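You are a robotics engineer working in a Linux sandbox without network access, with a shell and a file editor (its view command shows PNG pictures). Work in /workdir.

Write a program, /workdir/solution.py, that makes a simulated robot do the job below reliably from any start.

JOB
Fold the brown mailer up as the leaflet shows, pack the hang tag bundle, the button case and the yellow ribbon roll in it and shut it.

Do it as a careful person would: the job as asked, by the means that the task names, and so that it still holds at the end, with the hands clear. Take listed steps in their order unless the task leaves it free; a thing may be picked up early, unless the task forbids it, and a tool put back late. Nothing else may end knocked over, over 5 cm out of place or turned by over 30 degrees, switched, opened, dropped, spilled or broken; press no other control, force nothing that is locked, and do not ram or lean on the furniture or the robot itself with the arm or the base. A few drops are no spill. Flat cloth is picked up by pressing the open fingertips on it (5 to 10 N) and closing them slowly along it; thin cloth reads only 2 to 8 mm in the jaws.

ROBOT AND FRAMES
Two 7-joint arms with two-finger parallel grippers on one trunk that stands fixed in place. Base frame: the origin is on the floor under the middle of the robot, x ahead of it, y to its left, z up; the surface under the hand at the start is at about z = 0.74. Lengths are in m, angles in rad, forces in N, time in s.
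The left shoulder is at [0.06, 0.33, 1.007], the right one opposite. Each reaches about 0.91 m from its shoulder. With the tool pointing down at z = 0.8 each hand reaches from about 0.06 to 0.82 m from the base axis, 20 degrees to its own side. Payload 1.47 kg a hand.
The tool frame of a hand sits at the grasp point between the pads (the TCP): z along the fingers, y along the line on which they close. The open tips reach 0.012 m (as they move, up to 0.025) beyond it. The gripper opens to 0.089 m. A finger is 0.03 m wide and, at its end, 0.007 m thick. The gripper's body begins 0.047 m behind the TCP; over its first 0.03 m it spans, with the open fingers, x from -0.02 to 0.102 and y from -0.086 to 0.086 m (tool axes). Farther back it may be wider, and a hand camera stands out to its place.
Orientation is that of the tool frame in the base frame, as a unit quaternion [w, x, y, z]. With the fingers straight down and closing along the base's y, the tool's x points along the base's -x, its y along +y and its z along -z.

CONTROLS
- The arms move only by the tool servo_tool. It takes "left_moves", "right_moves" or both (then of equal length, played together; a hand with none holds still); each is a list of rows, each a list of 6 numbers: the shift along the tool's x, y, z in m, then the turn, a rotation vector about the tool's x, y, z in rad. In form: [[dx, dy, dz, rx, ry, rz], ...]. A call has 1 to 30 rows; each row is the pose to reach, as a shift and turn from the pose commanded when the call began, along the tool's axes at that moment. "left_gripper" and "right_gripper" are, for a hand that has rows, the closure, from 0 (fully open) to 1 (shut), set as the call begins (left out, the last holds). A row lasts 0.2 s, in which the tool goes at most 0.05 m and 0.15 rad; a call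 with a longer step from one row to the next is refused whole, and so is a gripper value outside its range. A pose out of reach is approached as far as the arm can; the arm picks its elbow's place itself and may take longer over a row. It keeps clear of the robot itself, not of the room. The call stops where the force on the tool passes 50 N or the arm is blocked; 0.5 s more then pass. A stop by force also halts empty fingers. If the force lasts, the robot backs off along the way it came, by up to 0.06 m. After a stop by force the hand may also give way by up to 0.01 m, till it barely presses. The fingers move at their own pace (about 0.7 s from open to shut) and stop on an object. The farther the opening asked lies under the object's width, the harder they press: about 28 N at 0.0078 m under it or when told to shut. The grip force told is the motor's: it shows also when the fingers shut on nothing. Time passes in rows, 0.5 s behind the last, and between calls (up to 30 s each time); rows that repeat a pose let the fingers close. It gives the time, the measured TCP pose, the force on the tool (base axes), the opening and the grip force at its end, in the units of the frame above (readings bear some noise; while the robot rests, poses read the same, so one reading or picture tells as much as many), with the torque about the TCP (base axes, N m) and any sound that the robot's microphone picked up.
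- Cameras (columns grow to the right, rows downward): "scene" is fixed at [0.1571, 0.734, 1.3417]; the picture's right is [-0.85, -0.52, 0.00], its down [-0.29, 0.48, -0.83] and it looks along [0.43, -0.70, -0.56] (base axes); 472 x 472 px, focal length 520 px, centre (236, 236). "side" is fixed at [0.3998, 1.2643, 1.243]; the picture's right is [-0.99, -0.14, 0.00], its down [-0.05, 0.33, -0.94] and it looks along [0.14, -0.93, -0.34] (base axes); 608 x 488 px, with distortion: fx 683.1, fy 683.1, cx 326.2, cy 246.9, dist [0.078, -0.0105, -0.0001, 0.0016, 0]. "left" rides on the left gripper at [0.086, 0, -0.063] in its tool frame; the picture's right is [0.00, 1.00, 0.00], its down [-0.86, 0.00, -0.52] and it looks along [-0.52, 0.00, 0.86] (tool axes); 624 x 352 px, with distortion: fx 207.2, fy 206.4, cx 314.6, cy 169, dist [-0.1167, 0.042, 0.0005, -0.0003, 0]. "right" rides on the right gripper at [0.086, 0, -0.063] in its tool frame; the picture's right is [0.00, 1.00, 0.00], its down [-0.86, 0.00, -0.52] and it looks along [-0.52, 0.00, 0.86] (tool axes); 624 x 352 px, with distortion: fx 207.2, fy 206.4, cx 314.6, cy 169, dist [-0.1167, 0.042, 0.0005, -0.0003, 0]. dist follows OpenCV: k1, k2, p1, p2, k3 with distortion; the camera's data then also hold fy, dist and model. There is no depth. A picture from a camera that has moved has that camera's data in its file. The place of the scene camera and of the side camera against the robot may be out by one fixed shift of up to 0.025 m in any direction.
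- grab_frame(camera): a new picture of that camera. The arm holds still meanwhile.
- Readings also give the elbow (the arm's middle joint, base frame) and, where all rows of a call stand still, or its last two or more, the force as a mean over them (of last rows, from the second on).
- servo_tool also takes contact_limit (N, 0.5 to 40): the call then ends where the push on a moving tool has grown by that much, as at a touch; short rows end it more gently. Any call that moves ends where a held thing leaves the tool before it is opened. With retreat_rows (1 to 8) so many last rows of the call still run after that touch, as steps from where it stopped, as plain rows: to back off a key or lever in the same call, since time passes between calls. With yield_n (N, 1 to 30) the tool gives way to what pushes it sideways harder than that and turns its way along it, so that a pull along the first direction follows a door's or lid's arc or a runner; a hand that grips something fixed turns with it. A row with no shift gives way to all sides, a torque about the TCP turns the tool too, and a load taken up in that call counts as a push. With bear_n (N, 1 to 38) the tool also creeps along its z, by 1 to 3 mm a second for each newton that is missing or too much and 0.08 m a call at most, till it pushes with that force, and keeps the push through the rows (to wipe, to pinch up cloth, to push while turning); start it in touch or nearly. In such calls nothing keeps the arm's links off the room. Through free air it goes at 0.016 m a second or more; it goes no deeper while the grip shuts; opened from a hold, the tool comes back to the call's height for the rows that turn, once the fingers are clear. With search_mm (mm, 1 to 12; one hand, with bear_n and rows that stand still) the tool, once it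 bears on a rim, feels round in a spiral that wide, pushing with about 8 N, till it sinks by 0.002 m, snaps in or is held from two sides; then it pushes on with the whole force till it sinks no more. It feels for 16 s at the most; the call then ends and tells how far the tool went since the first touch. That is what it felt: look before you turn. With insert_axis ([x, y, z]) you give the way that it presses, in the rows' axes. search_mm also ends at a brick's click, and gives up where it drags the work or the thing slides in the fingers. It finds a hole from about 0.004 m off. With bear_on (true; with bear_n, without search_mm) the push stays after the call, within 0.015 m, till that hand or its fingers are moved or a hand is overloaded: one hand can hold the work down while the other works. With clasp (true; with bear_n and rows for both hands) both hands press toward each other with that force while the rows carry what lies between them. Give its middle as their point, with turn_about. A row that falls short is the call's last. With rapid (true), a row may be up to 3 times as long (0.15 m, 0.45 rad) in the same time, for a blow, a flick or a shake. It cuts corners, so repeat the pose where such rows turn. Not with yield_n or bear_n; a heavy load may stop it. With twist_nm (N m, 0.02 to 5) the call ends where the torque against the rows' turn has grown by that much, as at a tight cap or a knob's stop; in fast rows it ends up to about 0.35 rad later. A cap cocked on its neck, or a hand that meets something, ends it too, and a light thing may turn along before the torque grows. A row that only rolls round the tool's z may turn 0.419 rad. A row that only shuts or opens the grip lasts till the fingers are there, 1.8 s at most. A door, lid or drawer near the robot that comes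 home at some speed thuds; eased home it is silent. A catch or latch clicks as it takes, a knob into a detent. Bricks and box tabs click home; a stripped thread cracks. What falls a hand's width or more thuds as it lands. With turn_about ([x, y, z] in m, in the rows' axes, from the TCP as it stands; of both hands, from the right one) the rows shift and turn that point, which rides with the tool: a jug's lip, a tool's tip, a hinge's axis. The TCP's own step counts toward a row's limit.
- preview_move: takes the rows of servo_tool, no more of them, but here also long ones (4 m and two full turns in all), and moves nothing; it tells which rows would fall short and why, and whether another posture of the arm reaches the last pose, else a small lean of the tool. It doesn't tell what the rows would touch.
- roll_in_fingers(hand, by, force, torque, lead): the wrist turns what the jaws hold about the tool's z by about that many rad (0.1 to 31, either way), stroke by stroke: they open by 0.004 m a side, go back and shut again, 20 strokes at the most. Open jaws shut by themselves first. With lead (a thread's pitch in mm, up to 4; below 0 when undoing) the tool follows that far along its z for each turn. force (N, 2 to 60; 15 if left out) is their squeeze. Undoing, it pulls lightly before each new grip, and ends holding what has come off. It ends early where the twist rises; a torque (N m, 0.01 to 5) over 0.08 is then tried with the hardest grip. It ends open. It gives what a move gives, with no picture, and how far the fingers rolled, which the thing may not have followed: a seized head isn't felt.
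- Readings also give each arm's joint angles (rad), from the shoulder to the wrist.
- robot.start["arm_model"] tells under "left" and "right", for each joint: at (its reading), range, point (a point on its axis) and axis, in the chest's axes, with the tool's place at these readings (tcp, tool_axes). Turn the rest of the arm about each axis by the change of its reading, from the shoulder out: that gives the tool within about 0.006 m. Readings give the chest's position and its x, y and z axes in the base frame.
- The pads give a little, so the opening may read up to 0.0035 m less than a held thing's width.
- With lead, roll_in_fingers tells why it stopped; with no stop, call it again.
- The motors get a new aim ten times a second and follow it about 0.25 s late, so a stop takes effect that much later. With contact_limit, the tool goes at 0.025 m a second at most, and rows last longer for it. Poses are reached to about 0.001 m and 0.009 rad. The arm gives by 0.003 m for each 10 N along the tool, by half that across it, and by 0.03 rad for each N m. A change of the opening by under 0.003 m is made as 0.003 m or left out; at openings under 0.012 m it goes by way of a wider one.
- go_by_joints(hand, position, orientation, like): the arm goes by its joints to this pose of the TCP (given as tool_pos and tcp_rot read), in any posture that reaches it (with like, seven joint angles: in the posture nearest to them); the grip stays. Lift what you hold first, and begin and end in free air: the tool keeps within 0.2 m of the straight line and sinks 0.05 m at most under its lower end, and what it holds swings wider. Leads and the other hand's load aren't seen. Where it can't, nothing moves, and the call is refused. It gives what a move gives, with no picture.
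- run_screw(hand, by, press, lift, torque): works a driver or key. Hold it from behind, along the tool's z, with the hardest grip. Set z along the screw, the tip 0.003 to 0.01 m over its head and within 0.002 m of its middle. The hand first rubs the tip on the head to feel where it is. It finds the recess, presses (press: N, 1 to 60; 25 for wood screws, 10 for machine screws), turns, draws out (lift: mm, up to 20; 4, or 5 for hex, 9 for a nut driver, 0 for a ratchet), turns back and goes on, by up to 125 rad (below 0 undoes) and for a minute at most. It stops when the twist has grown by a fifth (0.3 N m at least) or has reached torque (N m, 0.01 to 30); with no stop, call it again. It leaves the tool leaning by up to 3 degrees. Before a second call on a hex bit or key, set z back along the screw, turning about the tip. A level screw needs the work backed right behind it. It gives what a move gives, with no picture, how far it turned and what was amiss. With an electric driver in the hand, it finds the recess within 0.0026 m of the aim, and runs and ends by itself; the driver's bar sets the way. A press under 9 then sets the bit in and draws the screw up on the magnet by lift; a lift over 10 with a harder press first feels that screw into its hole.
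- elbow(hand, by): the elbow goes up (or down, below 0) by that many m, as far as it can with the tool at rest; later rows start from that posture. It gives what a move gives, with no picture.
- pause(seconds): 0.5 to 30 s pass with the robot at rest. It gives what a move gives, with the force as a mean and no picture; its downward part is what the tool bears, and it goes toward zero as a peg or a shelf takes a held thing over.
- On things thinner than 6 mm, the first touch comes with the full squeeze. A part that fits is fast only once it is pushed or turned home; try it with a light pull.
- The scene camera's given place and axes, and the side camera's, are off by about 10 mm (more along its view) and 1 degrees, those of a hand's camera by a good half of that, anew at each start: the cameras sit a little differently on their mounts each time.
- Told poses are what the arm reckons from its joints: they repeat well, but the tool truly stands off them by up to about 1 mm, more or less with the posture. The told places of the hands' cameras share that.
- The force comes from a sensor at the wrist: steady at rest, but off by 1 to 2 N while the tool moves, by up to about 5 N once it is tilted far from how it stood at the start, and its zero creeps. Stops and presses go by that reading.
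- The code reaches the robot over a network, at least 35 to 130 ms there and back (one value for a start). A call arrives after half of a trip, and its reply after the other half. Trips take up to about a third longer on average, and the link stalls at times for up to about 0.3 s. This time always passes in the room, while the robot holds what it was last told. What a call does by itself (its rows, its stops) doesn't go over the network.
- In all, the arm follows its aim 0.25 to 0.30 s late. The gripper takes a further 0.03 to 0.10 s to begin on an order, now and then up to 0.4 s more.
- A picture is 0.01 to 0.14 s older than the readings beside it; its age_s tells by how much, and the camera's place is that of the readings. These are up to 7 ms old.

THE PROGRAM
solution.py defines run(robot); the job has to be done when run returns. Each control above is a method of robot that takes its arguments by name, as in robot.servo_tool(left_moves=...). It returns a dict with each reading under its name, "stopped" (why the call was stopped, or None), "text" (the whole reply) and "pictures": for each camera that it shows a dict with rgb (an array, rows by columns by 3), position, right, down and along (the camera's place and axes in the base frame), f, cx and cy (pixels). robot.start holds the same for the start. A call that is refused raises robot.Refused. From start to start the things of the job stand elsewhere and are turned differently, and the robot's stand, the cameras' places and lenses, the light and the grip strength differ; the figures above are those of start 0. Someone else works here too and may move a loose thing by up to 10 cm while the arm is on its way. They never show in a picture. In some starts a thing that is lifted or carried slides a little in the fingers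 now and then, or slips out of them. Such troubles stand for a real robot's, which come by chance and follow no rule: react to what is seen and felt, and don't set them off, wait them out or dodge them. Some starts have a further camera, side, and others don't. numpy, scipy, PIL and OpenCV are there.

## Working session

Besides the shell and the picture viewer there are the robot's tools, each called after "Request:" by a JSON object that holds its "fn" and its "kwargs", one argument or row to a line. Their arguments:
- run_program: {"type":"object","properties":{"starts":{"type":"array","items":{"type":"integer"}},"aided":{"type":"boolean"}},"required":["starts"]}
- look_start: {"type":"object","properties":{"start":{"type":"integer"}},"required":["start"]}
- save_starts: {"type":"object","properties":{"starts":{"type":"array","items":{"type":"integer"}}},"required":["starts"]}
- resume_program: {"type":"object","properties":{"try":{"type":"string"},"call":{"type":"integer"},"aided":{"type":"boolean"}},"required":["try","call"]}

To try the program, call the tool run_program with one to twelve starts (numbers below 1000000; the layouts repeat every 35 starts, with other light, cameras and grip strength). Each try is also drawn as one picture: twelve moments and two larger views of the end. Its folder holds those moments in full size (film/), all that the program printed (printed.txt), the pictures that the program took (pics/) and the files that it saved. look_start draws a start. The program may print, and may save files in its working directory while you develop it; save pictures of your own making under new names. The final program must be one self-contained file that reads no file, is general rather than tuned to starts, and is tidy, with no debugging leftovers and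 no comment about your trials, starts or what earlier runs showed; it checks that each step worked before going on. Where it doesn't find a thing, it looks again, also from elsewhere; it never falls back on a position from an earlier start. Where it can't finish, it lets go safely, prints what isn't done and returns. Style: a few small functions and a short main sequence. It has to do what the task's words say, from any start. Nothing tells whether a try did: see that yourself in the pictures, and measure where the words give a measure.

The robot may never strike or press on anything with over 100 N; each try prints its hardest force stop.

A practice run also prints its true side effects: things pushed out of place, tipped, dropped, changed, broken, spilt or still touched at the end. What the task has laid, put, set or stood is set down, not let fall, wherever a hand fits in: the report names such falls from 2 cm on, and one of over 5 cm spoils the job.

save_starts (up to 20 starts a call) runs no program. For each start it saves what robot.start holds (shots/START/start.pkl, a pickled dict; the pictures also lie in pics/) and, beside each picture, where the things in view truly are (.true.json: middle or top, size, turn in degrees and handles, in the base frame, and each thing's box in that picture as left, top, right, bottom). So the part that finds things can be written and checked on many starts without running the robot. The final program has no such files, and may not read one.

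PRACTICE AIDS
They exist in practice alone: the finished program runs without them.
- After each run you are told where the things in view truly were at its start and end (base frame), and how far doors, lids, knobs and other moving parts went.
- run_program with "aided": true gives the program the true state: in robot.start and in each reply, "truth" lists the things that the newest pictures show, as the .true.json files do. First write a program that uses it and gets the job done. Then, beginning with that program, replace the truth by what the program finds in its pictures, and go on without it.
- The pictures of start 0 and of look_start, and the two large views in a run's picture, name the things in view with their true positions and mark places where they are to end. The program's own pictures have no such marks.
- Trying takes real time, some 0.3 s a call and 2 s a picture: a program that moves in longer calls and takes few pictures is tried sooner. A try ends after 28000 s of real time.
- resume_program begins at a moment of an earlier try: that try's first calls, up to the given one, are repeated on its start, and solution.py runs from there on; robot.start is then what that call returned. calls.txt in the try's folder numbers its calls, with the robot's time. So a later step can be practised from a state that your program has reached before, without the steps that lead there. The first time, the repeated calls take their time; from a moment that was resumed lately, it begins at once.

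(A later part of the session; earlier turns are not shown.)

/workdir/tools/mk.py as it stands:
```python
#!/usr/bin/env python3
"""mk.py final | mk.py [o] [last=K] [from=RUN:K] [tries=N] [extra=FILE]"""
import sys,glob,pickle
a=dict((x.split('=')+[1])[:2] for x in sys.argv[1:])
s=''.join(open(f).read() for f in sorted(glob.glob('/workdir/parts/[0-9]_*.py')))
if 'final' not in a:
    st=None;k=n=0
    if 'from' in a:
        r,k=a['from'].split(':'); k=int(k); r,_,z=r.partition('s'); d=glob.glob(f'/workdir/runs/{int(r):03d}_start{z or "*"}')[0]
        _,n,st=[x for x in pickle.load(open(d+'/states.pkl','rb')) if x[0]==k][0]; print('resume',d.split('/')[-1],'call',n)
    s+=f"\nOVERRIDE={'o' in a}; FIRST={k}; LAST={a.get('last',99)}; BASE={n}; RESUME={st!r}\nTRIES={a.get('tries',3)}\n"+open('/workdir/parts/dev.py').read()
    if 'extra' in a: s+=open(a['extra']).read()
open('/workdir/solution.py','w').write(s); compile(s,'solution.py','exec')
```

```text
truly, at the end (base frame, m): brown mailer middle [0.514, 0.019, 0.741], turned -94.0 degrees; hang tag bundle middle [0.522, 0.016, 0.751], turned -3.0 degrees; brown mailer inside top [0.518, 0.018, 0.743], turned -94.0 degrees; button case middle [0.521, 0.015, 0.767], turned 176.0 degrees; yellow ribbon roll middle [0.516, 0.017, 0.784], turned -72.0 degrees; brown mailer left wall top middle [0.521, 0.108, 0.804], turned to 94.9 degrees (shut 90.0, open 0.0); brown mailer right wall top middle [0.508, -0.071, 0.804], turned to 92.2 degrees (shut 90.0, open 0.0); brown mailer left lid wing middle [0.521, 0.101, 0.779], turned to 88.0 degrees (shut 90.0, open 0.0); brown mailer right lid wing middle [0.509, -0.064, 0.779], turned to 89.0 degrees (shut 90.0, open 0.0); brown mailer lid middle [0.515, 0.019, 0.803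], turned to 90.6 degrees (shut 90.0, open 0.0); brown mailer left outer wall middle [0.521, 0.112, 0.773], turned to 89.6 degrees (shut 90.0, open 0.0); brown mailer left inner wall middle [0.521, 0.105, 0.773], turned to 85.4 degrees (shut 90.0, open 0.0); brown mailer right outer wall middle [0.508, -0.075, 0.773], turned to 89.6 degrees (shut 90.0, open 0.0); brown mailer left front ear middle [0.488, 0.111, 0.772], turned to 89.5 degrees (shut 90.0, open 0.0); brown mailer right inner wall middle [0.508, -0.068, 0.773], turned to 87.1 degrees (shut 90.0, open 0.0); brown mailer right back ear middle [0.54, -0.074, 0.771], turned to 89.5 degrees (shut 90.0, open 0.0)
truly, parts that move: brown mailer left inner wall turns from 90 (shut) to 0 (open) degrees: 0 at the start, 0 to 107.7 on the way, 85.4 at the end; brown mailer right lid wing turns from 90 (shut) to 0 (open) degrees: 0 at the start, -0.4 to 93.8 on the way, 89 at the end; brown mailer right back ear turns from 90 (shut) to 0 (open) degrees: 0 at the start, -4 to 144.3 on the way, 89.5 at the end; brown mailer left wall top turns from 90 (shut) to 0 (open) degrees: 0 at the start, -0.5 to 99.5 on the way, 94.9 at the end; brown mailer lid turns from 90 (shut) to 0 (open) degrees: -0 at the start, -12.4 to 90.6 on the way, 90.6 at the end; brown mailer back wall turns from 90 (shut) to 0 (open) degrees: -0 at the start, -0.6 to 91.5 on the way, 91.2 at the end; brown mailer left back ear turns from 90 (shut) to 0 (open) degrees: 0 at the start, -1.3 to 150.9 on the way, 89.5 at the end; brown mailer left outer wall turns from 90 (shut) to 0 (open) degrees: -0 at the start, -0.5 to 90.4 on the way, 89.6 at the end
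The mailer is folded, packed and shut.

start 25: the program ran to its end; ended at 983 s after 432 calls; force stops 0; side effects: none; picture: runs/060_start25/film.png
truly, at the start (base frame, m): brown mailer middle [0.439, -0.095, 0.741], turned -43.0 degrees; hang tag bundle middle [0.418, -0.414, 0.748], turned -71.0 degrees; brown mailer inside top [0.442, -0.092, 0.743], turned -43.0 degrees; button case middle [0.519, 0.268, 0.748], turned 125.0 degrees; yellow ribbon roll middle [0.707, -0.244, 0.748], turned 105.0 degrees; brown mailer left back ear middle [0.414, 0.05, 0.741], turned to 0.0 degrees (shut 90.0, open 0.0); brown mailer left wall top middle [0.322, 0.014, 0.741], turned to -0.0 degrees (shut 90.0, open 0.0); brown mailer left outer wall middle [0.347, -0.01, 0.741], turned to -0.0 degrees (shut 90.0, open 0.0); brown mailer left inner wall middle [0.296, 0.037, 0.741], turned to 0.0 degrees (shut 90.0, open 0.0); brown mailer left lid wing middle [0.484, 0.109, 0.741], turned to 0.0 degrees (shut 90.0, open 0.0); brown mailer back wall middle [0.501, -0.028, 0.741], turned to -0.0 degrees (shut 90.0, open 0.0); brown mailer right front ear middle [0.464, -0.239, 0.741], turned to -0.0 degrees (shut 90.0, open 0.0); brown mailer front wall middle [0.378, -0.161, 0.741], turned to 0.0 degrees (shut 90.0, open 0.0); brown mailer left front ear middle [0.293, -0.082, 0.741], turned to -0.0 degrees (shut 90.0, open 0.0); brown mailer lid middle [0.561, 0.037, 0.741], turned to -0.0 degrees (shut 90.0, open 0.0); brown mailer right outer wall middle [0.531, -0.179, 0.741], turned to -0.0 degrees (shut 90.0, open 0.0)
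truly, at the end (base frame, m): brown mailer middle [0.5, 0.027, 0.741], turned -89.0 degrees; hang tag bundle middle [0.501, 0.028, 0.751], turned 2.0 degrees; brown mailer inside top [0.504, 0.027, 0.743], turned -89.0 degrees; button case middle [0.501, 0.027, 0.767], turned 2.0 degrees; yellow ribbon roll middle [0.498, 0.027, 0.784], turned -165.0 degrees; brown mailer left wall top middle [0.498, 0.117, 0.804], turned to 93.9 degrees (shut 90.0, open 0.0); brown mailer right wall top middle [0.503, -0.063, 0.804], turned to 92.3 degrees (shut 90.0, open 0.0); brown mailer left lid wing middle [0.498, 0.109, 0.78], turned to 89.0 degrees (shut 90.0, open 0.0); brown mailer right lid wing middle [0.503, -0.056, 0.78], turned to 89.0 degrees (shut 90.0, open 0.0); brown mailer lid middle [0.501, 0.027, 0.803], turned to 90.2 degrees (shut 90.0, open 0.0); brown mailer left outer wall middle [0.498, 0.12, 0.773], turned to 89.6 degrees (shut 90.0, open 0.0); brown mailer right outer wall middle [0.503, -0.067, 0.773], turned to 89.6 degrees (shut 90.0, open 0.0); brown mailer right inner wall middle [0.503, -0.06, 0.773], turned to 87.0 degrees (shut 90.0, open 0.0); brown mailer left inner wall middle [0.498, 0.113, 0.773], turned to 85.5 degrees (shut 90.0, open 0.0); brown mailer right front ear middle [0.469, -0.064, 0.772], turned to 89.5 degrees (shut 90.0, open 0.0); brown mailer left front ear middle [0.465, 0.116, 0.772], turned to 89.5 degrees (shut 90.0, open 0.0)
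truly, parts that move: brown mailer left back ear turns from 90 (shut) to 0 (open) degrees: 0 at the start, -1.2 to 148 on the way, 89.5 at the end; brown mailer left wall top turns from 90 (shut) to 0 (open) degrees: -0 at the start, -0.5 to 99.6 on the way, 93.9 at the end; brown mailer left outer wall turns from 90 (shut) to 0 (open) degrees: -0 at the start, -0.1 to 90.4 on the way, 89.6 at the end; brown mailer left inner wall turns from 90 (shut) to 0 (open) degrees: 0 at the start, 0 to 107.4 on the way, 85.5 at the end; brown mailer left lid wing turns from 90 (shut) to 0 (open) degrees: 0 at the start, -0.2 to 94.5 on the way, 89 at the end; brown mailer back wall turns from 90 (shut) to 0 (open) degrees: -0 at the start, -0.7 to 92.1 on the way, 91.2 at the end; brown mailer right front ear turns from 90 (shut) to 0 (open) degrees: -0 at the start, -4.6 to 146.5 on the way, 89.5 at the end; brown mailer front wall turns from 90 (shut) to 0 (open) degrees: 0 at the start, 0 to 137 on the way, 89.2 at the end
  #15 TROUBLE the yellow ribbon roll is not where it was
The mailer is folded, packed and shut.

start 26: the program ran to its end; ended at 1119 s after 500 calls; force stops 0; side effects: none; picture: runs/060_start26/film.png
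truly, at the start (base frame, m): brown mailer middle [0.595, 0.131, 0.741], turned -81.0 degrees; hang tag bundle middle [0.807, -0.036, 0.748], turned 131.0 degrees; brown mailer inside top [0.599, 0.132, 0.743], turned -81.0 degrees; button case middle [0.539, 0.463, 0.748], turned -161.0 degrees; yellow ribbon roll middle [0.586, -0.235, 0.748], turned -123.0 degrees; brown mailer right front ear middle [0.526, 0.002, 0.741], turned to -0.0 degrees (shut 90.0, open 0.0); brown mailer right inner wall middle [0.626, -0.06, 0.741], turned to 0.0 degrees (shut 90.0, open 0.0); brown mailer right wall top middle [0.621, -0.027, 0.741], turned to 0.0 degrees (shut 90.0, open 0.0); brown mailer right outer wall middle [0.615, 0.008, 0.741], turned to -0.0 degrees (shut 90.0, open 0.0); brown mailer front wall middle [0.506, 0.117, 0.741], turned to 0.0 degrees (shut 90.0, open 0.0); brown mailer left front ear middle [0.489, 0.232, 0.741], turned to -0.0 degrees (shut 90.0, open 0.0); brown mailer left inner wall middle [0.564, 0.323, 0.741], turned to 0.0 degrees (shut 90.0, open 0.0); brown mailer left wall top middle [0.57, 0.289, 0.741], turned to 0.0 degrees (shut 90.0, open 0.0); brown mailer left outer wall middle [0.575, 0.255, 0.741], turned to -0.0 degrees (shut 90.0, open 0.0); brown mailer right back ear middle [0.702, 0.031, 0.741], turned to 0.0 degrees (shut 90.0, open 0.0); brown mailer left back ear middle [0.665, 0.26, 0.741], turned to 0.0 degrees (shut 90.0, open 0.0)
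truly, at the end (base frame, m): brown mailer middle [0.516, 0.026, 0.741], turned -89.0 degrees; hang tag bundle middle [0.515, 0.026, 0.751], turned 0.0 degrees; brown mailer inside top [0.52, 0.026, 0.743], turned -89.0 degrees; button case middle [0.518, 0.026, 0.767], turned 1.0 degrees; yellow ribbon roll middle [0.509, 0.025, 0.784], turned -34.0 degrees; brown mailer right wall top middle [0.517, -0.064, 0.804], turned to 92.4 degrees (shut 90.0, open 0.0); brown mailer left wall top middle [0.514, 0.116, 0.804], turned to 94.9 degrees (shut 90.0, open 0.0); brown mailer right lid wing middle [0.518, -0.057, 0.779], turned to 89.0 degrees (shut 90.0, open 0.0); brown mailer left lid wing middle [0.514, 0.109, 0.779], turned to 88.0 degrees (shut 90.0, open 0.0); brown mailer lid middle [0.516, 0.026, 0.803], turned to 90.7 degrees (shut 90.0, open 0.0); brown mailer right outer wall middle [0.518, -0.068, 0.773], turned to 89.6 degrees (shut 90.0, open 0.0); brown mailer left outer wall middle [0.514, 0.119, 0.773], turned to 89.6 degrees (shut 90.0, open 0.0); brown mailer right inner wall middle [0.517, -0.061, 0.773], turned to 87.0 degrees (shut 90.0, open 0.0); brown mailer left inner wall middle [0.514, 0.113, 0.773], turned to 85.4 degrees (shut 90.0, open 0.0); brown mailer right front ear middle [0.484, -0.065, 0.772], turned to 89.5 degrees (shut 90.0, open 0.0); brown mailer left front ear middle [0.481, 0.115, 0.772], turned to 89.5 degrees (shut 90.0, open 0.0)
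truly, parts that move: brown mailer right front ear turns from 90 (shut) to 0 (open) degrees: -0 at the start, -5.7 to 154.2 on the way, 89.5 at the end; brown mailer right inner wall turns from 90 (shut) to 0 (open) degrees: 0 at the start, 0 to 109.7 on the way, 87 at the end; brown mailer right wall top turns from 90 (shut) to 0 (open) degrees: 0 at the start, -0.5 to 94 on the way, 92.4 at the end; brown mailer right outer wall turns from 90 (shut) to 0 (open) degrees: -0 at the start, -0 to 90.5 on the way, 89.6 at the end; brown mailer front wall turns from 90 (shut) to 0 (open) degrees: 0 at the start, 0 to 137.6 on the way, 89.2 at the end; brown mailer left front ear turns from 90 (shut) to 0 (open) degrees: -0 at the start, -5.7 to 146.4 on the way, 89.5 at the end; brown mailer left inner wall turns from 90 (shut) to 0 (open) degrees: 0 at the start, 0 to 108 on the way, 85.4 at the end; brown mailer left wall top turns from 90 (shut) to 0 (open) degrees: 0 at the start, -0.4 to 99.4 on the way, 94.9 at the end
  #14 TROUBLE the yellow ribbon roll is not where it was
  #47 TROUBLE the hang tag bundle is not in the fingers
  #319 TROUBLE the hang tag bundle is not in the fingers
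  #369 TROUBLE the button case is not in the fingers
The mailer is folded, packed and shut.

start 28: the program ran to its end; ended at 996 s after 450 calls; force stops 0; side effects: none; picture: runs/060_start28/film.png
truly, at the start (base frame, m): brown mailer middle [0.556, -0.072, 0.741], turned -45.0 degrees; hang tag bundle middle [0.487, -0.356, 0.748], turned 11.0 degrees; brown mailer inside top [0.559, -0.069, 0.743], turned -45.0 degrees; button case middle [0.468, 0.19, 0.748], turned -143.0 degrees; yellow ribbon roll middle [0.638, -0.352, 0.748], turned -34.0 degrees; brown mailer left inner wall middle [0.42, 0.066, 0.741], turned to 0.0 degrees (shut 90.0, open 0.0); brown mailer left wall top middle [0.444, 0.042, 0.741], turned to 0.0 degrees (shut 90.0, open 0.0); brown mailer left back ear middle [0.538, 0.073, 0.741], turned to 0.0 degrees (shut 90.0, open 0.0); brown mailer left outer wall middle [0.468, 0.017, 0.741], turned to -0.0 degrees (shut 90.0, open 0.0); brown mailer left lid wing middle [0.61, 0.13, 0.741], turned to 0.0 degrees (shut 90.0, open 0.0); brown mailer left front ear middle [0.411, -0.052, 0.741], turned to -0.0 degrees (shut 90.0, open 0.0); brown mailer back wall middle [0.621, -0.008, 0.741], turned to -0.0 degrees (shut 90.0, open 0.0); brown mailer lid middle [0.684, 0.054, 0.741], turned to -0.0 degrees (shut 90.0, open 0.0); brown mailer front wall middle [0.492, -0.135, 0.741], turned to 0.0 degrees (shut 90.0, open 0.0); brown mailer right front ear middle [0.574, -0.217, 0.741], turned to -0.0 degrees (shut 90.0, open 0.0); brown mailer tuck flap middle [0.745, 0.114, 0.741], turned to -0.0 degrees (shut 90.0, open 0.0)
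truly, at the end (base frame, m): brown mailer middle [0.502, 0.021, 0.741], turned -92.0 degrees; hang tag bundle middle [0.495, 0.022, 0.751], turned 179.0 degrees; brown mailer inside top [0.506, 0.021, 0.743], turned -92.0 degrees; button case middle [0.506, 0.021, 0.767], turned 178.0 degrees; yellow ribbon roll middle [0.5, 0.021, 0.784], turned 39.0 degrees; brown mailer right wall top middle [0.499, -0.069, 0.804], turned to 92.1 degrees (shut 90.0, open 0.0); brown mailer left wall top middle [0.504, 0.111, 0.804], turned to 93.8 degrees (shut 90.0, open 0.0); brown mailer right lid wing middle [0.499, -0.061, 0.78], turned to 89.0 degrees (shut 90.0, open 0.0); brown mailer left lid wing middle [0.504, 0.103, 0.78], turned to 89.0 degrees (shut 90.0, open 0.0); brown mailer lid middle [0.502, 0.021, 0.803], turned to 90.2 degrees (shut 90.0, open 0.0); brown mailer right outer wall middle [0.499, -0.073, 0.773], turned to 89.6 degrees (shut 90.0, open 0.0); brown mailer left outer wall middle [0.504, 0.114, 0.773], turned to 89.6 degrees (shut 90.0, open 0.0); brown mailer right inner wall middle [0.499, -0.065, 0.773], turned to 87.3 degrees (shut 90.0, open 0.0); brown mailer left inner wall middle [0.504, 0.107, 0.773], turned to 85.5 degrees (shut 90.0, open 0.0); brown mailer left front ear middle [0.471, 0.112, 0.772], turned to 89.5 degrees (shut 90.0, open 0.0); brown mailer right back ear middle [0.531, -0.07, 0.771], turned to 89.5 degrees (shut 90.0, open 0.0)
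truly, parts that move: brown mailer left inner wall turns from 90 (shut) to 0 (open) degrees: 0 at the start, 0 to 107.7 on the way, 85.5 at the end; brown mailer left wall top turns from 90 (shut) to 0 (open) degrees: 0 at the start, -0.4 to 99.4 on the way, 93.8 at the end; brown mailer left back ear turns from 90 (shut) to 0 (open) degrees: 0 at the start, -1.2 to 148.6 on the way, 89.5 at the end; brown mailer left outer wall turns from 90 (shut) to 0 (open) degrees: -0 at the start, -0.2 to 90.4 on the way, 89.6 at the end; brown mailer left lid wing turns from 90 (shut) to 0 (open) degrees: 0 at the start, -1 to 94.2 on the way, 89 at the end; brown mailer left front ear turns from 90 (shut) to 0 (open) degrees: -0 at the start, -4.8 to 147.1 on the way, 89.5 at the end; brown mailer back wall turns from 90 (shut) to 0 (open) degrees: -0 at the start, -0.7 to 91.5 on the way, 91.2 at the end; brown mailer lid turns from 90 (shut) to 0 (open) degrees: -0 at the start, -12.4 to 90.2 on the way, 90.2 at the end
The mailer is folded, packed and shut.

start 29: the program ran to its end; ended at 1031 s after 465 calls; force stops 0; side effects: none; picture: runs/060_start29/film.png
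truly, at the start (base frame, m): brown mailer middle [0.452, 0.135, 0.741], turned -91.0 degrees; hang tag bundle middle [0.478, -0.151, 0.748], turned -161.0 degrees; brown mailer inside top [0.456, 0.135, 0.743], turned -91.0 degrees; button case middle [0.525, 0.523, 0.748], turned 87.0 degrees; yellow ribbon roll middle [0.696, -0.221, 0.748], turned -161.0 degrees; brown mailer left front ear middle [0.365, 0.253, 0.741], turned to -0.0 degrees (shut 90.0, open 0.0); brown mailer left outer wall middle [0.454, 0.26, 0.741], turned to -0.0 degrees (shut 90.0, open 0.0); brown mailer front wall middle [0.362, 0.137, 0.741], turned to 0.0 degrees (shut 90.0, open 0.0); brown mailer left wall top middle [0.455, 0.295, 0.741], turned to 0.0 degrees (shut 90.0, open 0.0); brown mailer left inner wall middle [0.455, 0.329, 0.741], turned to 0.0 degrees (shut 90.0, open 0.0); brown mailer right inner wall middle [0.449, -0.059, 0.741], turned to 0.0 degrees (shut 90.0, open 0.0); brown mailer right wall top middle [0.45, -0.025, 0.741], turned to 0.0 degrees (shut 90.0, open 0.0); brown mailer left back ear middle [0.543, 0.25, 0.741], turned to 0.0 degrees (shut 90.0, open 0.0); brown mailer right front ear middle [0.361, 0.02, 0.741], turned to -0.0 degrees (shut 90.0, open 0.0); brown mailer right outer wall middle [0.45, 0.01, 0.741], turned to -0.0 degrees (shut 90.0, open 0.0); brown mailer back wall middle [0.543, 0.134, 0.741], turned to -0.0 degrees (shut 90.0, open 0.0)
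truly, at the end (base frame, m): brown mailer middle [0.512, 0.025, 0.741], turned -88.0 degrees; hang tag bundle middle [0.518, 0.026, 0.751], turned 3.0 degrees; brown mailer inside top [0.516, 0.026, 0.743], turned -88.0 degrees; button case middle [0.518, 0.025, 0.767], turned 4.0 degrees; yellow ribbon roll middle [0.511, 0.025, 0.784], turned -65.0 degrees; brown mailer right wall top middle [0.515, -0.065, 0.804], turned to 93.4 degrees (shut 90.0, open 0.0); brown mailer left wall top middle [0.509, 0.116, 0.804], turned to 93.7 degrees (shut 90.0, open 0.0); brown mailer right lid wing middle [0.514, -0.057, 0.78], turned to 89.0 degrees (shut 90.0, open 0.0); brown mailer left lid wing middle [0.509, 0.108, 0.78], turned to 89.0 degrees (shut 90.0, open 0.0); brown mailer lid middle [0.512, 0.025, 0.803], turned to 90.3 degrees (shut 90.0, open 0.0); brown mailer right outer wall middle [0.515, -0.068, 0.773], turned to 89.6 degrees (shut 90.0, open 0.0); brown mailer left outer wall middle [0.509, 0.119, 0.773], turned to 89.6 degrees (shut 90.0, open 0.0); brown mailer right inner wall middle [0.514, -0.061, 0.773], turned to 86.0 degrees (shut 90.0, open 0.0); brown mailer left inner wall middle [0.509, 0.112, 0.773], turned to 85.7 degrees (shut 90.0, open 0.0); brown mailer right front ear middle [0.481, -0.066, 0.772], turned to 89.5 degrees (shut 90.0, open 0.0); brown mailer left back ear middle [0.541, 0.117, 0.771], turned to 89.5 degrees (shut 90.0, open 0.0)
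truly, parts that move: brown mailer left front ear turns from 90 (shut) to 0 (open) degrees: -0 at the start, -5.9 to 147.1 on the way, 89.5 at the end; brown mailer left outer wall turns from 90 (shut) to 0 (open) degrees: -0 at the start, -0.1 to 90.4 on the way, 89.6 at the end; brown mailer front wall turns from 90 (shut) to 0 (open) degrees: 0 at the start, 0 to 137.7 on the way, 89.2 at the end; brown mailer left wall top turns from 90 (shut) to 0 (open) degrees: 0 at the start, -0.5 to 99.4 on the way, 93.7 at the end; brown mailer left inner wall turns from 90 (shut) to 0 (open) degrees: 0 at the start, 0 to 108.3 on the way, 85.7 at the end; brown mailer right inner wall turns from 90 (shut) to 0 (open) degrees: 0 at the start, 0 to 109.3 on the way, 86 at the end; brown mailer right wall top turns from 90 (shut) to 0 (open) degrees: 0 at the start, -0.6 to 94.9 on the way, 93.4 at the end; brown mailer left back ear turns from 90 (shut) to 0 (open) degrees: 0 at the start, -1.3 to 145 on the way, 89.5 at the end
  #288 TROUBLE the hang tag bundle is not in the fingers
  #351 TROUBLE the yellow ribbon roll is not in the fingers
The mailer is folded, packed and shut.

start 31: the program ran to its end; ended at 996 s after 432 calls; force stops 0; side effects: none; picture: runs/060_start31/film.png
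truly, at the start (base frame, m): brown mailer middle [0.481, 0.101, 0.741], turned -94.0 degrees; hang tag bundle middle [0.752, -0.129, 0.748], turned -26.0 degrees; brown mailer inside top [0.485, 0.101, 0.743], turned -94.0 degrees; button case middle [0.706, 0.387, 0.748], turned 120.0 degrees; yellow ribbon roll middle [0.556, -0.293, 0.748], turned 100.0 degrees; brown mailer right inner wall middle [0.469, -0.092, 0.741], turned to 0.0 degrees (shut 90.0, open 0.0); brown mailer right wall top middle [0.471, -0.058, 0.741], turned to 0.0 degrees (shut 90.0, open 0.0); brown mailer right back ear middle [0.562, -0.02, 0.741], turned to 0.0 degrees (shut 90.0, open 0.0); brown mailer right outer wall middle [0.473, -0.023, 0.741], turned to -0.0 degrees (shut 90.0, open 0.0); brown mailer left front ear middle [0.399, 0.223, 0.741], turned to -0.0 degrees (shut 90.0, open 0.0); brown mailer left outer wall middle [0.488, 0.226, 0.741], turned to -0.0 degrees (shut 90.0, open 0.0); brown mailer right lid wing middle [0.654, -0.015, 0.741], turned to 0.0 degrees (shut 90.0, open 0.0); brown mailer left wall top middle [0.49, 0.261, 0.741], turned to 0.0 degrees (shut 90.0, open 0.0); brown mailer front wall middle [0.39, 0.107, 0.741], turned to 0.0 degrees (shut 90.0, open 0.0); brown mailer left inner wall middle [0.493, 0.295, 0.741], turned to 0.0 degrees (shut 90.0, open 0.0); brown mailer right front ear middle [0.384, -0.009, 0.741], turned to -0.0 degrees (shut 90.0, open 0.0)
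truly, at the end (base frame, m): brown mailer middle [0.515, 0.026, 0.741], turned -90.0 degrees; hang tag bundle middle [0.507, 0.026, 0.751], turned -179.0 degrees; brown mailer inside top [0.519, 0.026, 0.743], turned -90.0 degrees; button case middle [0.52, 0.026, 0.767], turned 0.0 degrees; yellow ribbon roll middle [0.512, 0.027, 0.784], turned -174.0 degrees; brown mailer left wall top middle [0.515, 0.116, 0.804], turned to 94.8 degrees (shut 90.0, open 0.0); brown mailer right wall top middle [0.516, -0.064, 0.804], turned to 94.8 degrees (shut 90.0, open 0.0); brown mailer left lid wing middle [0.515, 0.109, 0.779], turned to 88.0 degrees (shut 90.0, open 0.0); brown mailer right lid wing middle [0.516, -0.057, 0.779], turned to 88.1 degrees (shut 90.0, open 0.0); brown mailer lid middle [0.515, 0.026, 0.803], turned to 90.6 degrees (shut 90.0, open 0.0); brown mailer left outer wall middle [0.515, 0.119, 0.773], turned to 89.6 degrees (shut 90.0, open 0.0); brown mailer right outer wall middle [0.516, -0.068, 0.773], turned to 89.6 degrees (shut 90.0, open 0.0); brown mailer left inner wall middle [0.515, 0.113, 0.773], turned to 85.4 degrees (shut 90.0, open 0.0); brown mailer right inner wall middle [0.516, -0.061, 0.773], turned to 85.4 degrees (shut 90.0, open 0.0); brown mailer right front ear middle [0.482, -0.065, 0.772], turned to 89.5 degrees (shut 90.0, open 0.0); brown mailer left front ear middle [0.481, 0.116, 0.772], turned to 89.5 degrees (shut 90.0, open 0.0)
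truly, parts that move: brown mailer right inner wall turns from 90 (shut) to 0 (open) degrees: 0 at the start, 0 to 109.5 on the way, 85.4 at the end; brown mailer right wall top turns from 90 (shut) to 0 (open) degrees: 0 at the start, -0.5 to 94.9 on the way, 94.8 at the end; brown mailer right back ear turns from 90 (shut) to 0 (open) degrees: 0 at the start, -3.8 to 149.2 on the way, 89.5 at the end; brown mailer right outer wall turns from 90 (shut) to 0 (open) degrees: -0 at the start, -0 to 90.5 on the way, 89.6 at the end; brown mailer left front ear turns from 90 (shut) to 0 (open) degrees: -0 at the start, -5.8 to 152.5 on the way, 89.5 at the end; brown mailer left outer wall turns from 90 (shut) to 0 (open) degrees: -0 at the start, -0.1 to 90.4 on the way, 89.6 at the end; brown mailer right lid wing turns from 90 (shut) to 0 (open) degrees: 0 at the start, -0.7 to 91.8 on the way, 88.1 at the end; brown mailer left wall top turns from 90 (shut) to 0 (open) degrees: 0 at the start, -0.4 to 99.4 on the way, 94.8 at the end
  #15 TROUBLE the button case is not where it was
  #310 TROUBLE the button case is not where it was
The mailer is folded, packed and shut.

start 34: the program ran to its end; ended at 964 s after 415 calls; force stops 0; side effects: none; picture: runs/060_start34/film.png
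truly, at the start (base frame, m): brown mailer middle [0.488, 0.146, 0.741], turned -61.0 degrees; hang tag bundle middle [0.746, -0.066, 0.748], turned 4.0 degrees; brown mailer inside top [0.492, 0.148, 0.743], turned -61.0 degrees; button case middle [0.572, 0.506, 0.748], turned 13.0 degrees; yellow ribbon roll middle [0.589, -0.179, 0.748], turned -105.0 degrees; brown mailer right inner wall middle [0.582, -0.024, 0.741], turned to 0.0 degrees (shut 90.0, open 0.0); brown mailer right front ear middle [0.467, 0.001, 0.741], turned to -0.0 degrees (shut 90.0, open 0.0); brown mailer right wall top middle [0.566, 0.006, 0.741], turned to 0.0 degrees (shut 90.0, open 0.0); brown mailer right outer wall middle [0.549, 0.036, 0.741], turned to -0.0 degrees (shut 90.0, open 0.0); brown mailer left outer wall middle [0.428, 0.255, 0.741], turned to -0.0 degrees (shut 90.0, open 0.0); brown mailer left wall top middle [0.411, 0.286, 0.741], turned to 0.0 degrees (shut 90.0, open 0.0); brown mailer left front ear middle [0.354, 0.204, 0.741], turned to -0.0 degrees (shut 90.0, open 0.0); brown mailer left inner wall middle [0.394, 0.316, 0.741], turned to 0.0 degrees (shut 90.0, open 0.0); brown mailer left back ear middle [0.51, 0.291, 0.741], turned to 0.0 degrees (shut 90.0, open 0.0); brown mailer right back ear middle [0.623, 0.087, 0.741], turned to 0.0 degrees (shut 90.0, open 0.0); brown mailer front wall middle [0.409, 0.102, 0.741], turned to 0.0 degrees (shut 90.0, open 0.0)
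truly, at the end (base frame, m): brown mailer middle [0.505, 0.024, 0.741], turned -90.0 degrees; hang tag bundle middle [0.495, 0.025, 0.751], turned 179.0 degrees; brown mailer inside top [0.509, 0.024, 0.743], turned -90.0 degrees; button case middle [0.504, 0.023, 0.767], turned 179.0 degrees; yellow ribbon roll middle [0.5, 0.024, 0.784], turned -19.0 degrees; brown mailer left wall top middle [0.506, 0.114, 0.804], turned to 94.8 degrees (shut 90.0, open 0.0); brown mailer right wall top middle [0.505, -0.066, 0.804], turned to 94.9 degrees (shut 90.0, open 0.0); brown mailer left lid wing middle [0.506, 0.107, 0.779], turned to 88.0 degrees (shut 90.0, open 0.0); brown mailer right lid wing middle [0.505, -0.059, 0.779], turned to 88.0 degrees (shut 90.0, open 0.0); brown mailer lid middle [0.506, 0.024, 0.803], turned to 90.6 degrees (shut 90.0, open 0.0); brown mailer left outer wall middle [0.506, 0.118, 0.773], turned to 89.6 degrees (shut 90.0, open 0.0); brown mailer right outer wall middle [0.505, -0.069, 0.773], turned to 89.6 degrees (shut 90.0, open 0.0); brown mailer left inner wall middle [0.506, 0.111, 0.773], turned to 85.5 degrees (shut 90.0, open 0.0); brown mailer right inner wall middle [0.505, -0.063, 0.773], turned to 85.5 degrees (shut 90.0, open 0.0); brown mailer left front ear middle [0.473, 0.114, 0.772], turned to 89.5 degrees (shut 90.0, open 0.0); brown mailer right front ear middle [0.472, -0.066, 0.772], turned to 89.5 degrees (shut 90.0, open 0.0)
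truly, parts that move: brown mailer right inner wall turns from 90 (shut) to 0 (open) degrees: 0 at the start, 0 to 109.5 on the way, 85.5 at the end; brown mailer right front ear turns from 90 (shut) to 0 (open) degrees: -0 at the start, -3.8 to 146.9 on the way, 89.5 at the end; brown mailer right wall top turns from 90 (shut) to 0 (open) degrees: 0 at the start, -0.5 to 94.9 on the way, 94.9 at the end; brown mailer right outer wall turns from 90 (shut) to 0 (open) degrees: -0 at the start, -0 to 90.5 on the way, 89.6 at the end; brown mailer left outer wall turns from 90 (shut) to 0 (open) degrees: -0 at the start, -0.1 to 90.4 on the way, 89.6 at the end; brown mailer left wall top turns from 90 (shut) to 0 (open) degrees: 0 at the start, -0.5 to 99.5 on the way, 94.8 at the end; brown mailer left front ear turns from 90 (shut) to 0 (open) degrees: -0 at the start, -3.8 to 155.4 on the way, 89.5 at the end; brown mailer left inner wall turns from 90 (shut) to 0 (open) degrees: 0 at the start, 0 to 109.8 on the way, 85.5 at the end
The mailer is folded, packed and shut.
```

```bash
cd /workdir; for s in 21 26 29; do echo "--- $s"; grep -v swing runs/060_start$s/log.txt | sed 's/ m\[.*@/ @/; s/ m\[.*//' | grep -B4 -A1 "not in the fingers" | cut -c1-150; done; echo; grep -h "TROUBLE\|heard" runs/060_start*/log.txt | grep heard | cut -c1-90 | sed 's/[0-9.]\+/N/g' | sort | uniq -c | sort -rn | head
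```

```text
--- 21
#302 pick_up:645 r[ 413 -140    5]F[-0.5  0.   0.1]w47 @[ 376 -393    8]y-55t0
#303 pick_up:646 r[ 414 -140   35]F[-0.4  0.1 -0.4]w47 @[ 376 -393   39]y-55t0
   ! servo_tool stopped in row 6 (right hand): the held thing left the tool; the commanded pose is now the measured one
#305 lay_in:728 r[259 -26  35]F[-0.6  0.1  0. ]w40 @[ 429 -320    8]y-41t0
  #305 TROUBLE the hang tag bundle is not in the fingers
#306 let_go:254 r[259 -26  37]F[-0.5  0.   0.2]w56
--- 26
#43 pick_up:645 l[205 184  13]F[ 0.3  0.9 -0.1]w47 @[808 -35   8]y131t0
#44 pick_up:646 l[206 183  42]F[ 0.5  0.5 -0.5]w47 @[807 -36  37]y131t0
   ! servo_tool stopped in row 5 (left hand): the held thing left the tool; the commanded pose is now the measured one
#47 park:690 l[-316  123   23]F[ 0.2  0.3 -0.1]w39 @[791  17  11]y129t3
  #47 TROUBLE the hang tag bundle is not in the fingers
#48 let_go:254 l[-317  122   24]F[ 0.4  0.1 -0.2]w55
--
#316 pick_up:645 l[-440  164    5]F[0.2 0.5 0.6]w47 @[663 472   8]y129t0
#317 pick_up:646 l[-439  164   36]F[-0.4  0.2 -0.3]w47 @[662 471  38]y129t0
   ! servo_tool stopped in row 14 (left hand): the held thing left the tool; the commanded pose is now the measured one
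#319 lay_in:728 l[-260  -24   35]F[0.1 1.6 0.3]w39 @[548 353   8]y63t0
  #319 TROUBLE the hang tag bundle is not in the fingers
#320 let_go:254 l[-260  -25   37]F[0.5 1.3 0.1]w55
--
#365 pick_up:645 l[-438   44    5]F[-0.  -0.1  0.2]w52 @[539 463   8]y-161t0
#366 pick_up:646 l[-438   43   35]F[-0.2 -0.4 -0.6]w52 @[538 462  38]y-161t0
   ! servo_tool stopped in row 5 (left hand): the held thing left the tool; the commanded pose is now the measured one
#369 lay_in:728 l[-260  -25   35]F[ 0.1  1.2 -0.1]w44 @[536 455   8]y-175t0
  #369 TROUBLE the button case is not in the fingers
#370 let_go:254 l[-260  -26   37]F[ 0.4  1.2 -0.2]w60
--- 29
#285 pick_up:645 r[ 414 -134    5]F[-0.3  0.6  0.2]w47 @[ 373 -390    8]y-161t0
#286 pick_up:646 r[ 414 -135   35]F[-0.3  0.2 -0.6]w47 @[ 373 -390   39]y-161t0
   ! servo_tool stopped in row 19 (right hand): the held thing left the tool; the commanded pose is now the measured one
#288 lay_in:728 r[260 -25  35]F[-0.2  0.5  0.5]w40 @[ 455 -282    8]y-64t0
  #288 TROUBLE the hang tag bundle is not in the fingers
#289 let_go:254 r[260 -25  37]F[-0.3  0.6  0.5]w55
--
#348 pick_up:645 r[414  -5   5]F[-0.6  0.6  0. ]w53 @[ 505 -388    8]y-160t0
#349 pick_up:646 r[414  -5  35]F[-0.3  0.5  0. ]w53 @[ 505 -388   38]y-160t0
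   ! servo_tool stopped in row 7 (right hand): the held thing left the tool; the commanded pose is now the measured one
#351 lay_in:728 r[260 -26  34]F[-0.4  0.3  0.5]w46 @[ 500 -346    8]y-149t0
  #351 TROUBLE the yellow ribbon roll is not in the fingers
#352 let_go:254 r[260 -26  37]F[-0.7  0.3  0.6]w61

     24    heard click, click
```

```bash
cd /workdir/tools; python3 mk.py final; cd ..; wc -l solution.py; awk 'length>120{print FILENAME": "FNR": "length}' solution.py; python3 -m pyflakes solution.py 2>&1 | head; python3 - <<'EOF'
import ast,re
src=open('/workdir/solution.py').read(); t=ast.parse(src)
names=[n.name for n in ast.walk(t) if isinstance(n,(ast.FunctionDef,ast.ClassDef))]+[x.id for n in t.body if isinstance(n,ast.Assign) for x in ast.walk(n.targets[0]) if isinstance(x,ast.Name)]
print('unused:',[n for n in names if len(re.findall(r'\b'+n+r'\b',src))<2])
print('longest:',sorted(((n.end_lineno-n.lineno+1,n.name) for n in ast.walk(t) if isinstance(n,ast.FunctionDef)),reverse=True)[:10])
print('no doc:',[n.name for n in t.body if isinstance(n,ast.FunctionDef) and not ast.get_docstring(n)])
EOF
```

```text
1286 solution.py
solution.py: 1018: 125
solution.py: 1167: 122
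python3.13: No module named pyflakes
unused: ['run']
longest: [(28, 'move'), (27, 'roll_side'), (24, 'panel_table'), (24, 'drag_to_edge'), (23, 'raise_side'), (22, 'refine'), (20, 'fold_wings'), (19, 'survey'), (19, 'park'), (19, 'crease_back')]
no doc: ['cs', 'wrap', 'heading', 'bearing', 'shoulder', 'raised', 'drawn_back', 'aloft', 'blend', 'rows_needed', 'sample', 'level_grid', 'without_slits', 'is_flat', 'whereabouts', 'check_held', 'turning_spot', 'is_packed', 'pack', 'pinch_card', 'check_card', 'check_free', 'on_base', 'press_side_home', 'lid_press', 'fold_tuck', 'release_wing', 'shut', 'prepare', 'ears', 'walls', 'run']
```

```bash
cd /workdir; ls; wc -l solution.py parts/*; awk 'length>120{print FILENAME": "FNR": "$0}' solution.py
```

```text
exp
parts
parts_053
pics
runs
shots
solution.py
src
start0
tools
view
  1286 solution.py
   259 parts/1_base.py
    72 parts/2_model.py
   239 parts/3_vision.py
   187 parts/4_things.py
   463 parts/5_fold.py
    66 parts/6_main.py
   103 parts/dev.py
  2675 total
solution.py: 1018:     arms.move({side: [at_side(box, side, x, z, tilt, 48) for x, z, tilt in ((100, 52, 55), (98.5, 51, 40), (97.5, 50, 27))]},
solution.py: 1167:     arms.enter({s: drawn_back(on_wing(box, s, 0), 150) for s in HAND}, {-1: 50, 1: 50}, dict.fromkeys(HAND, WING_POSTURE))
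```

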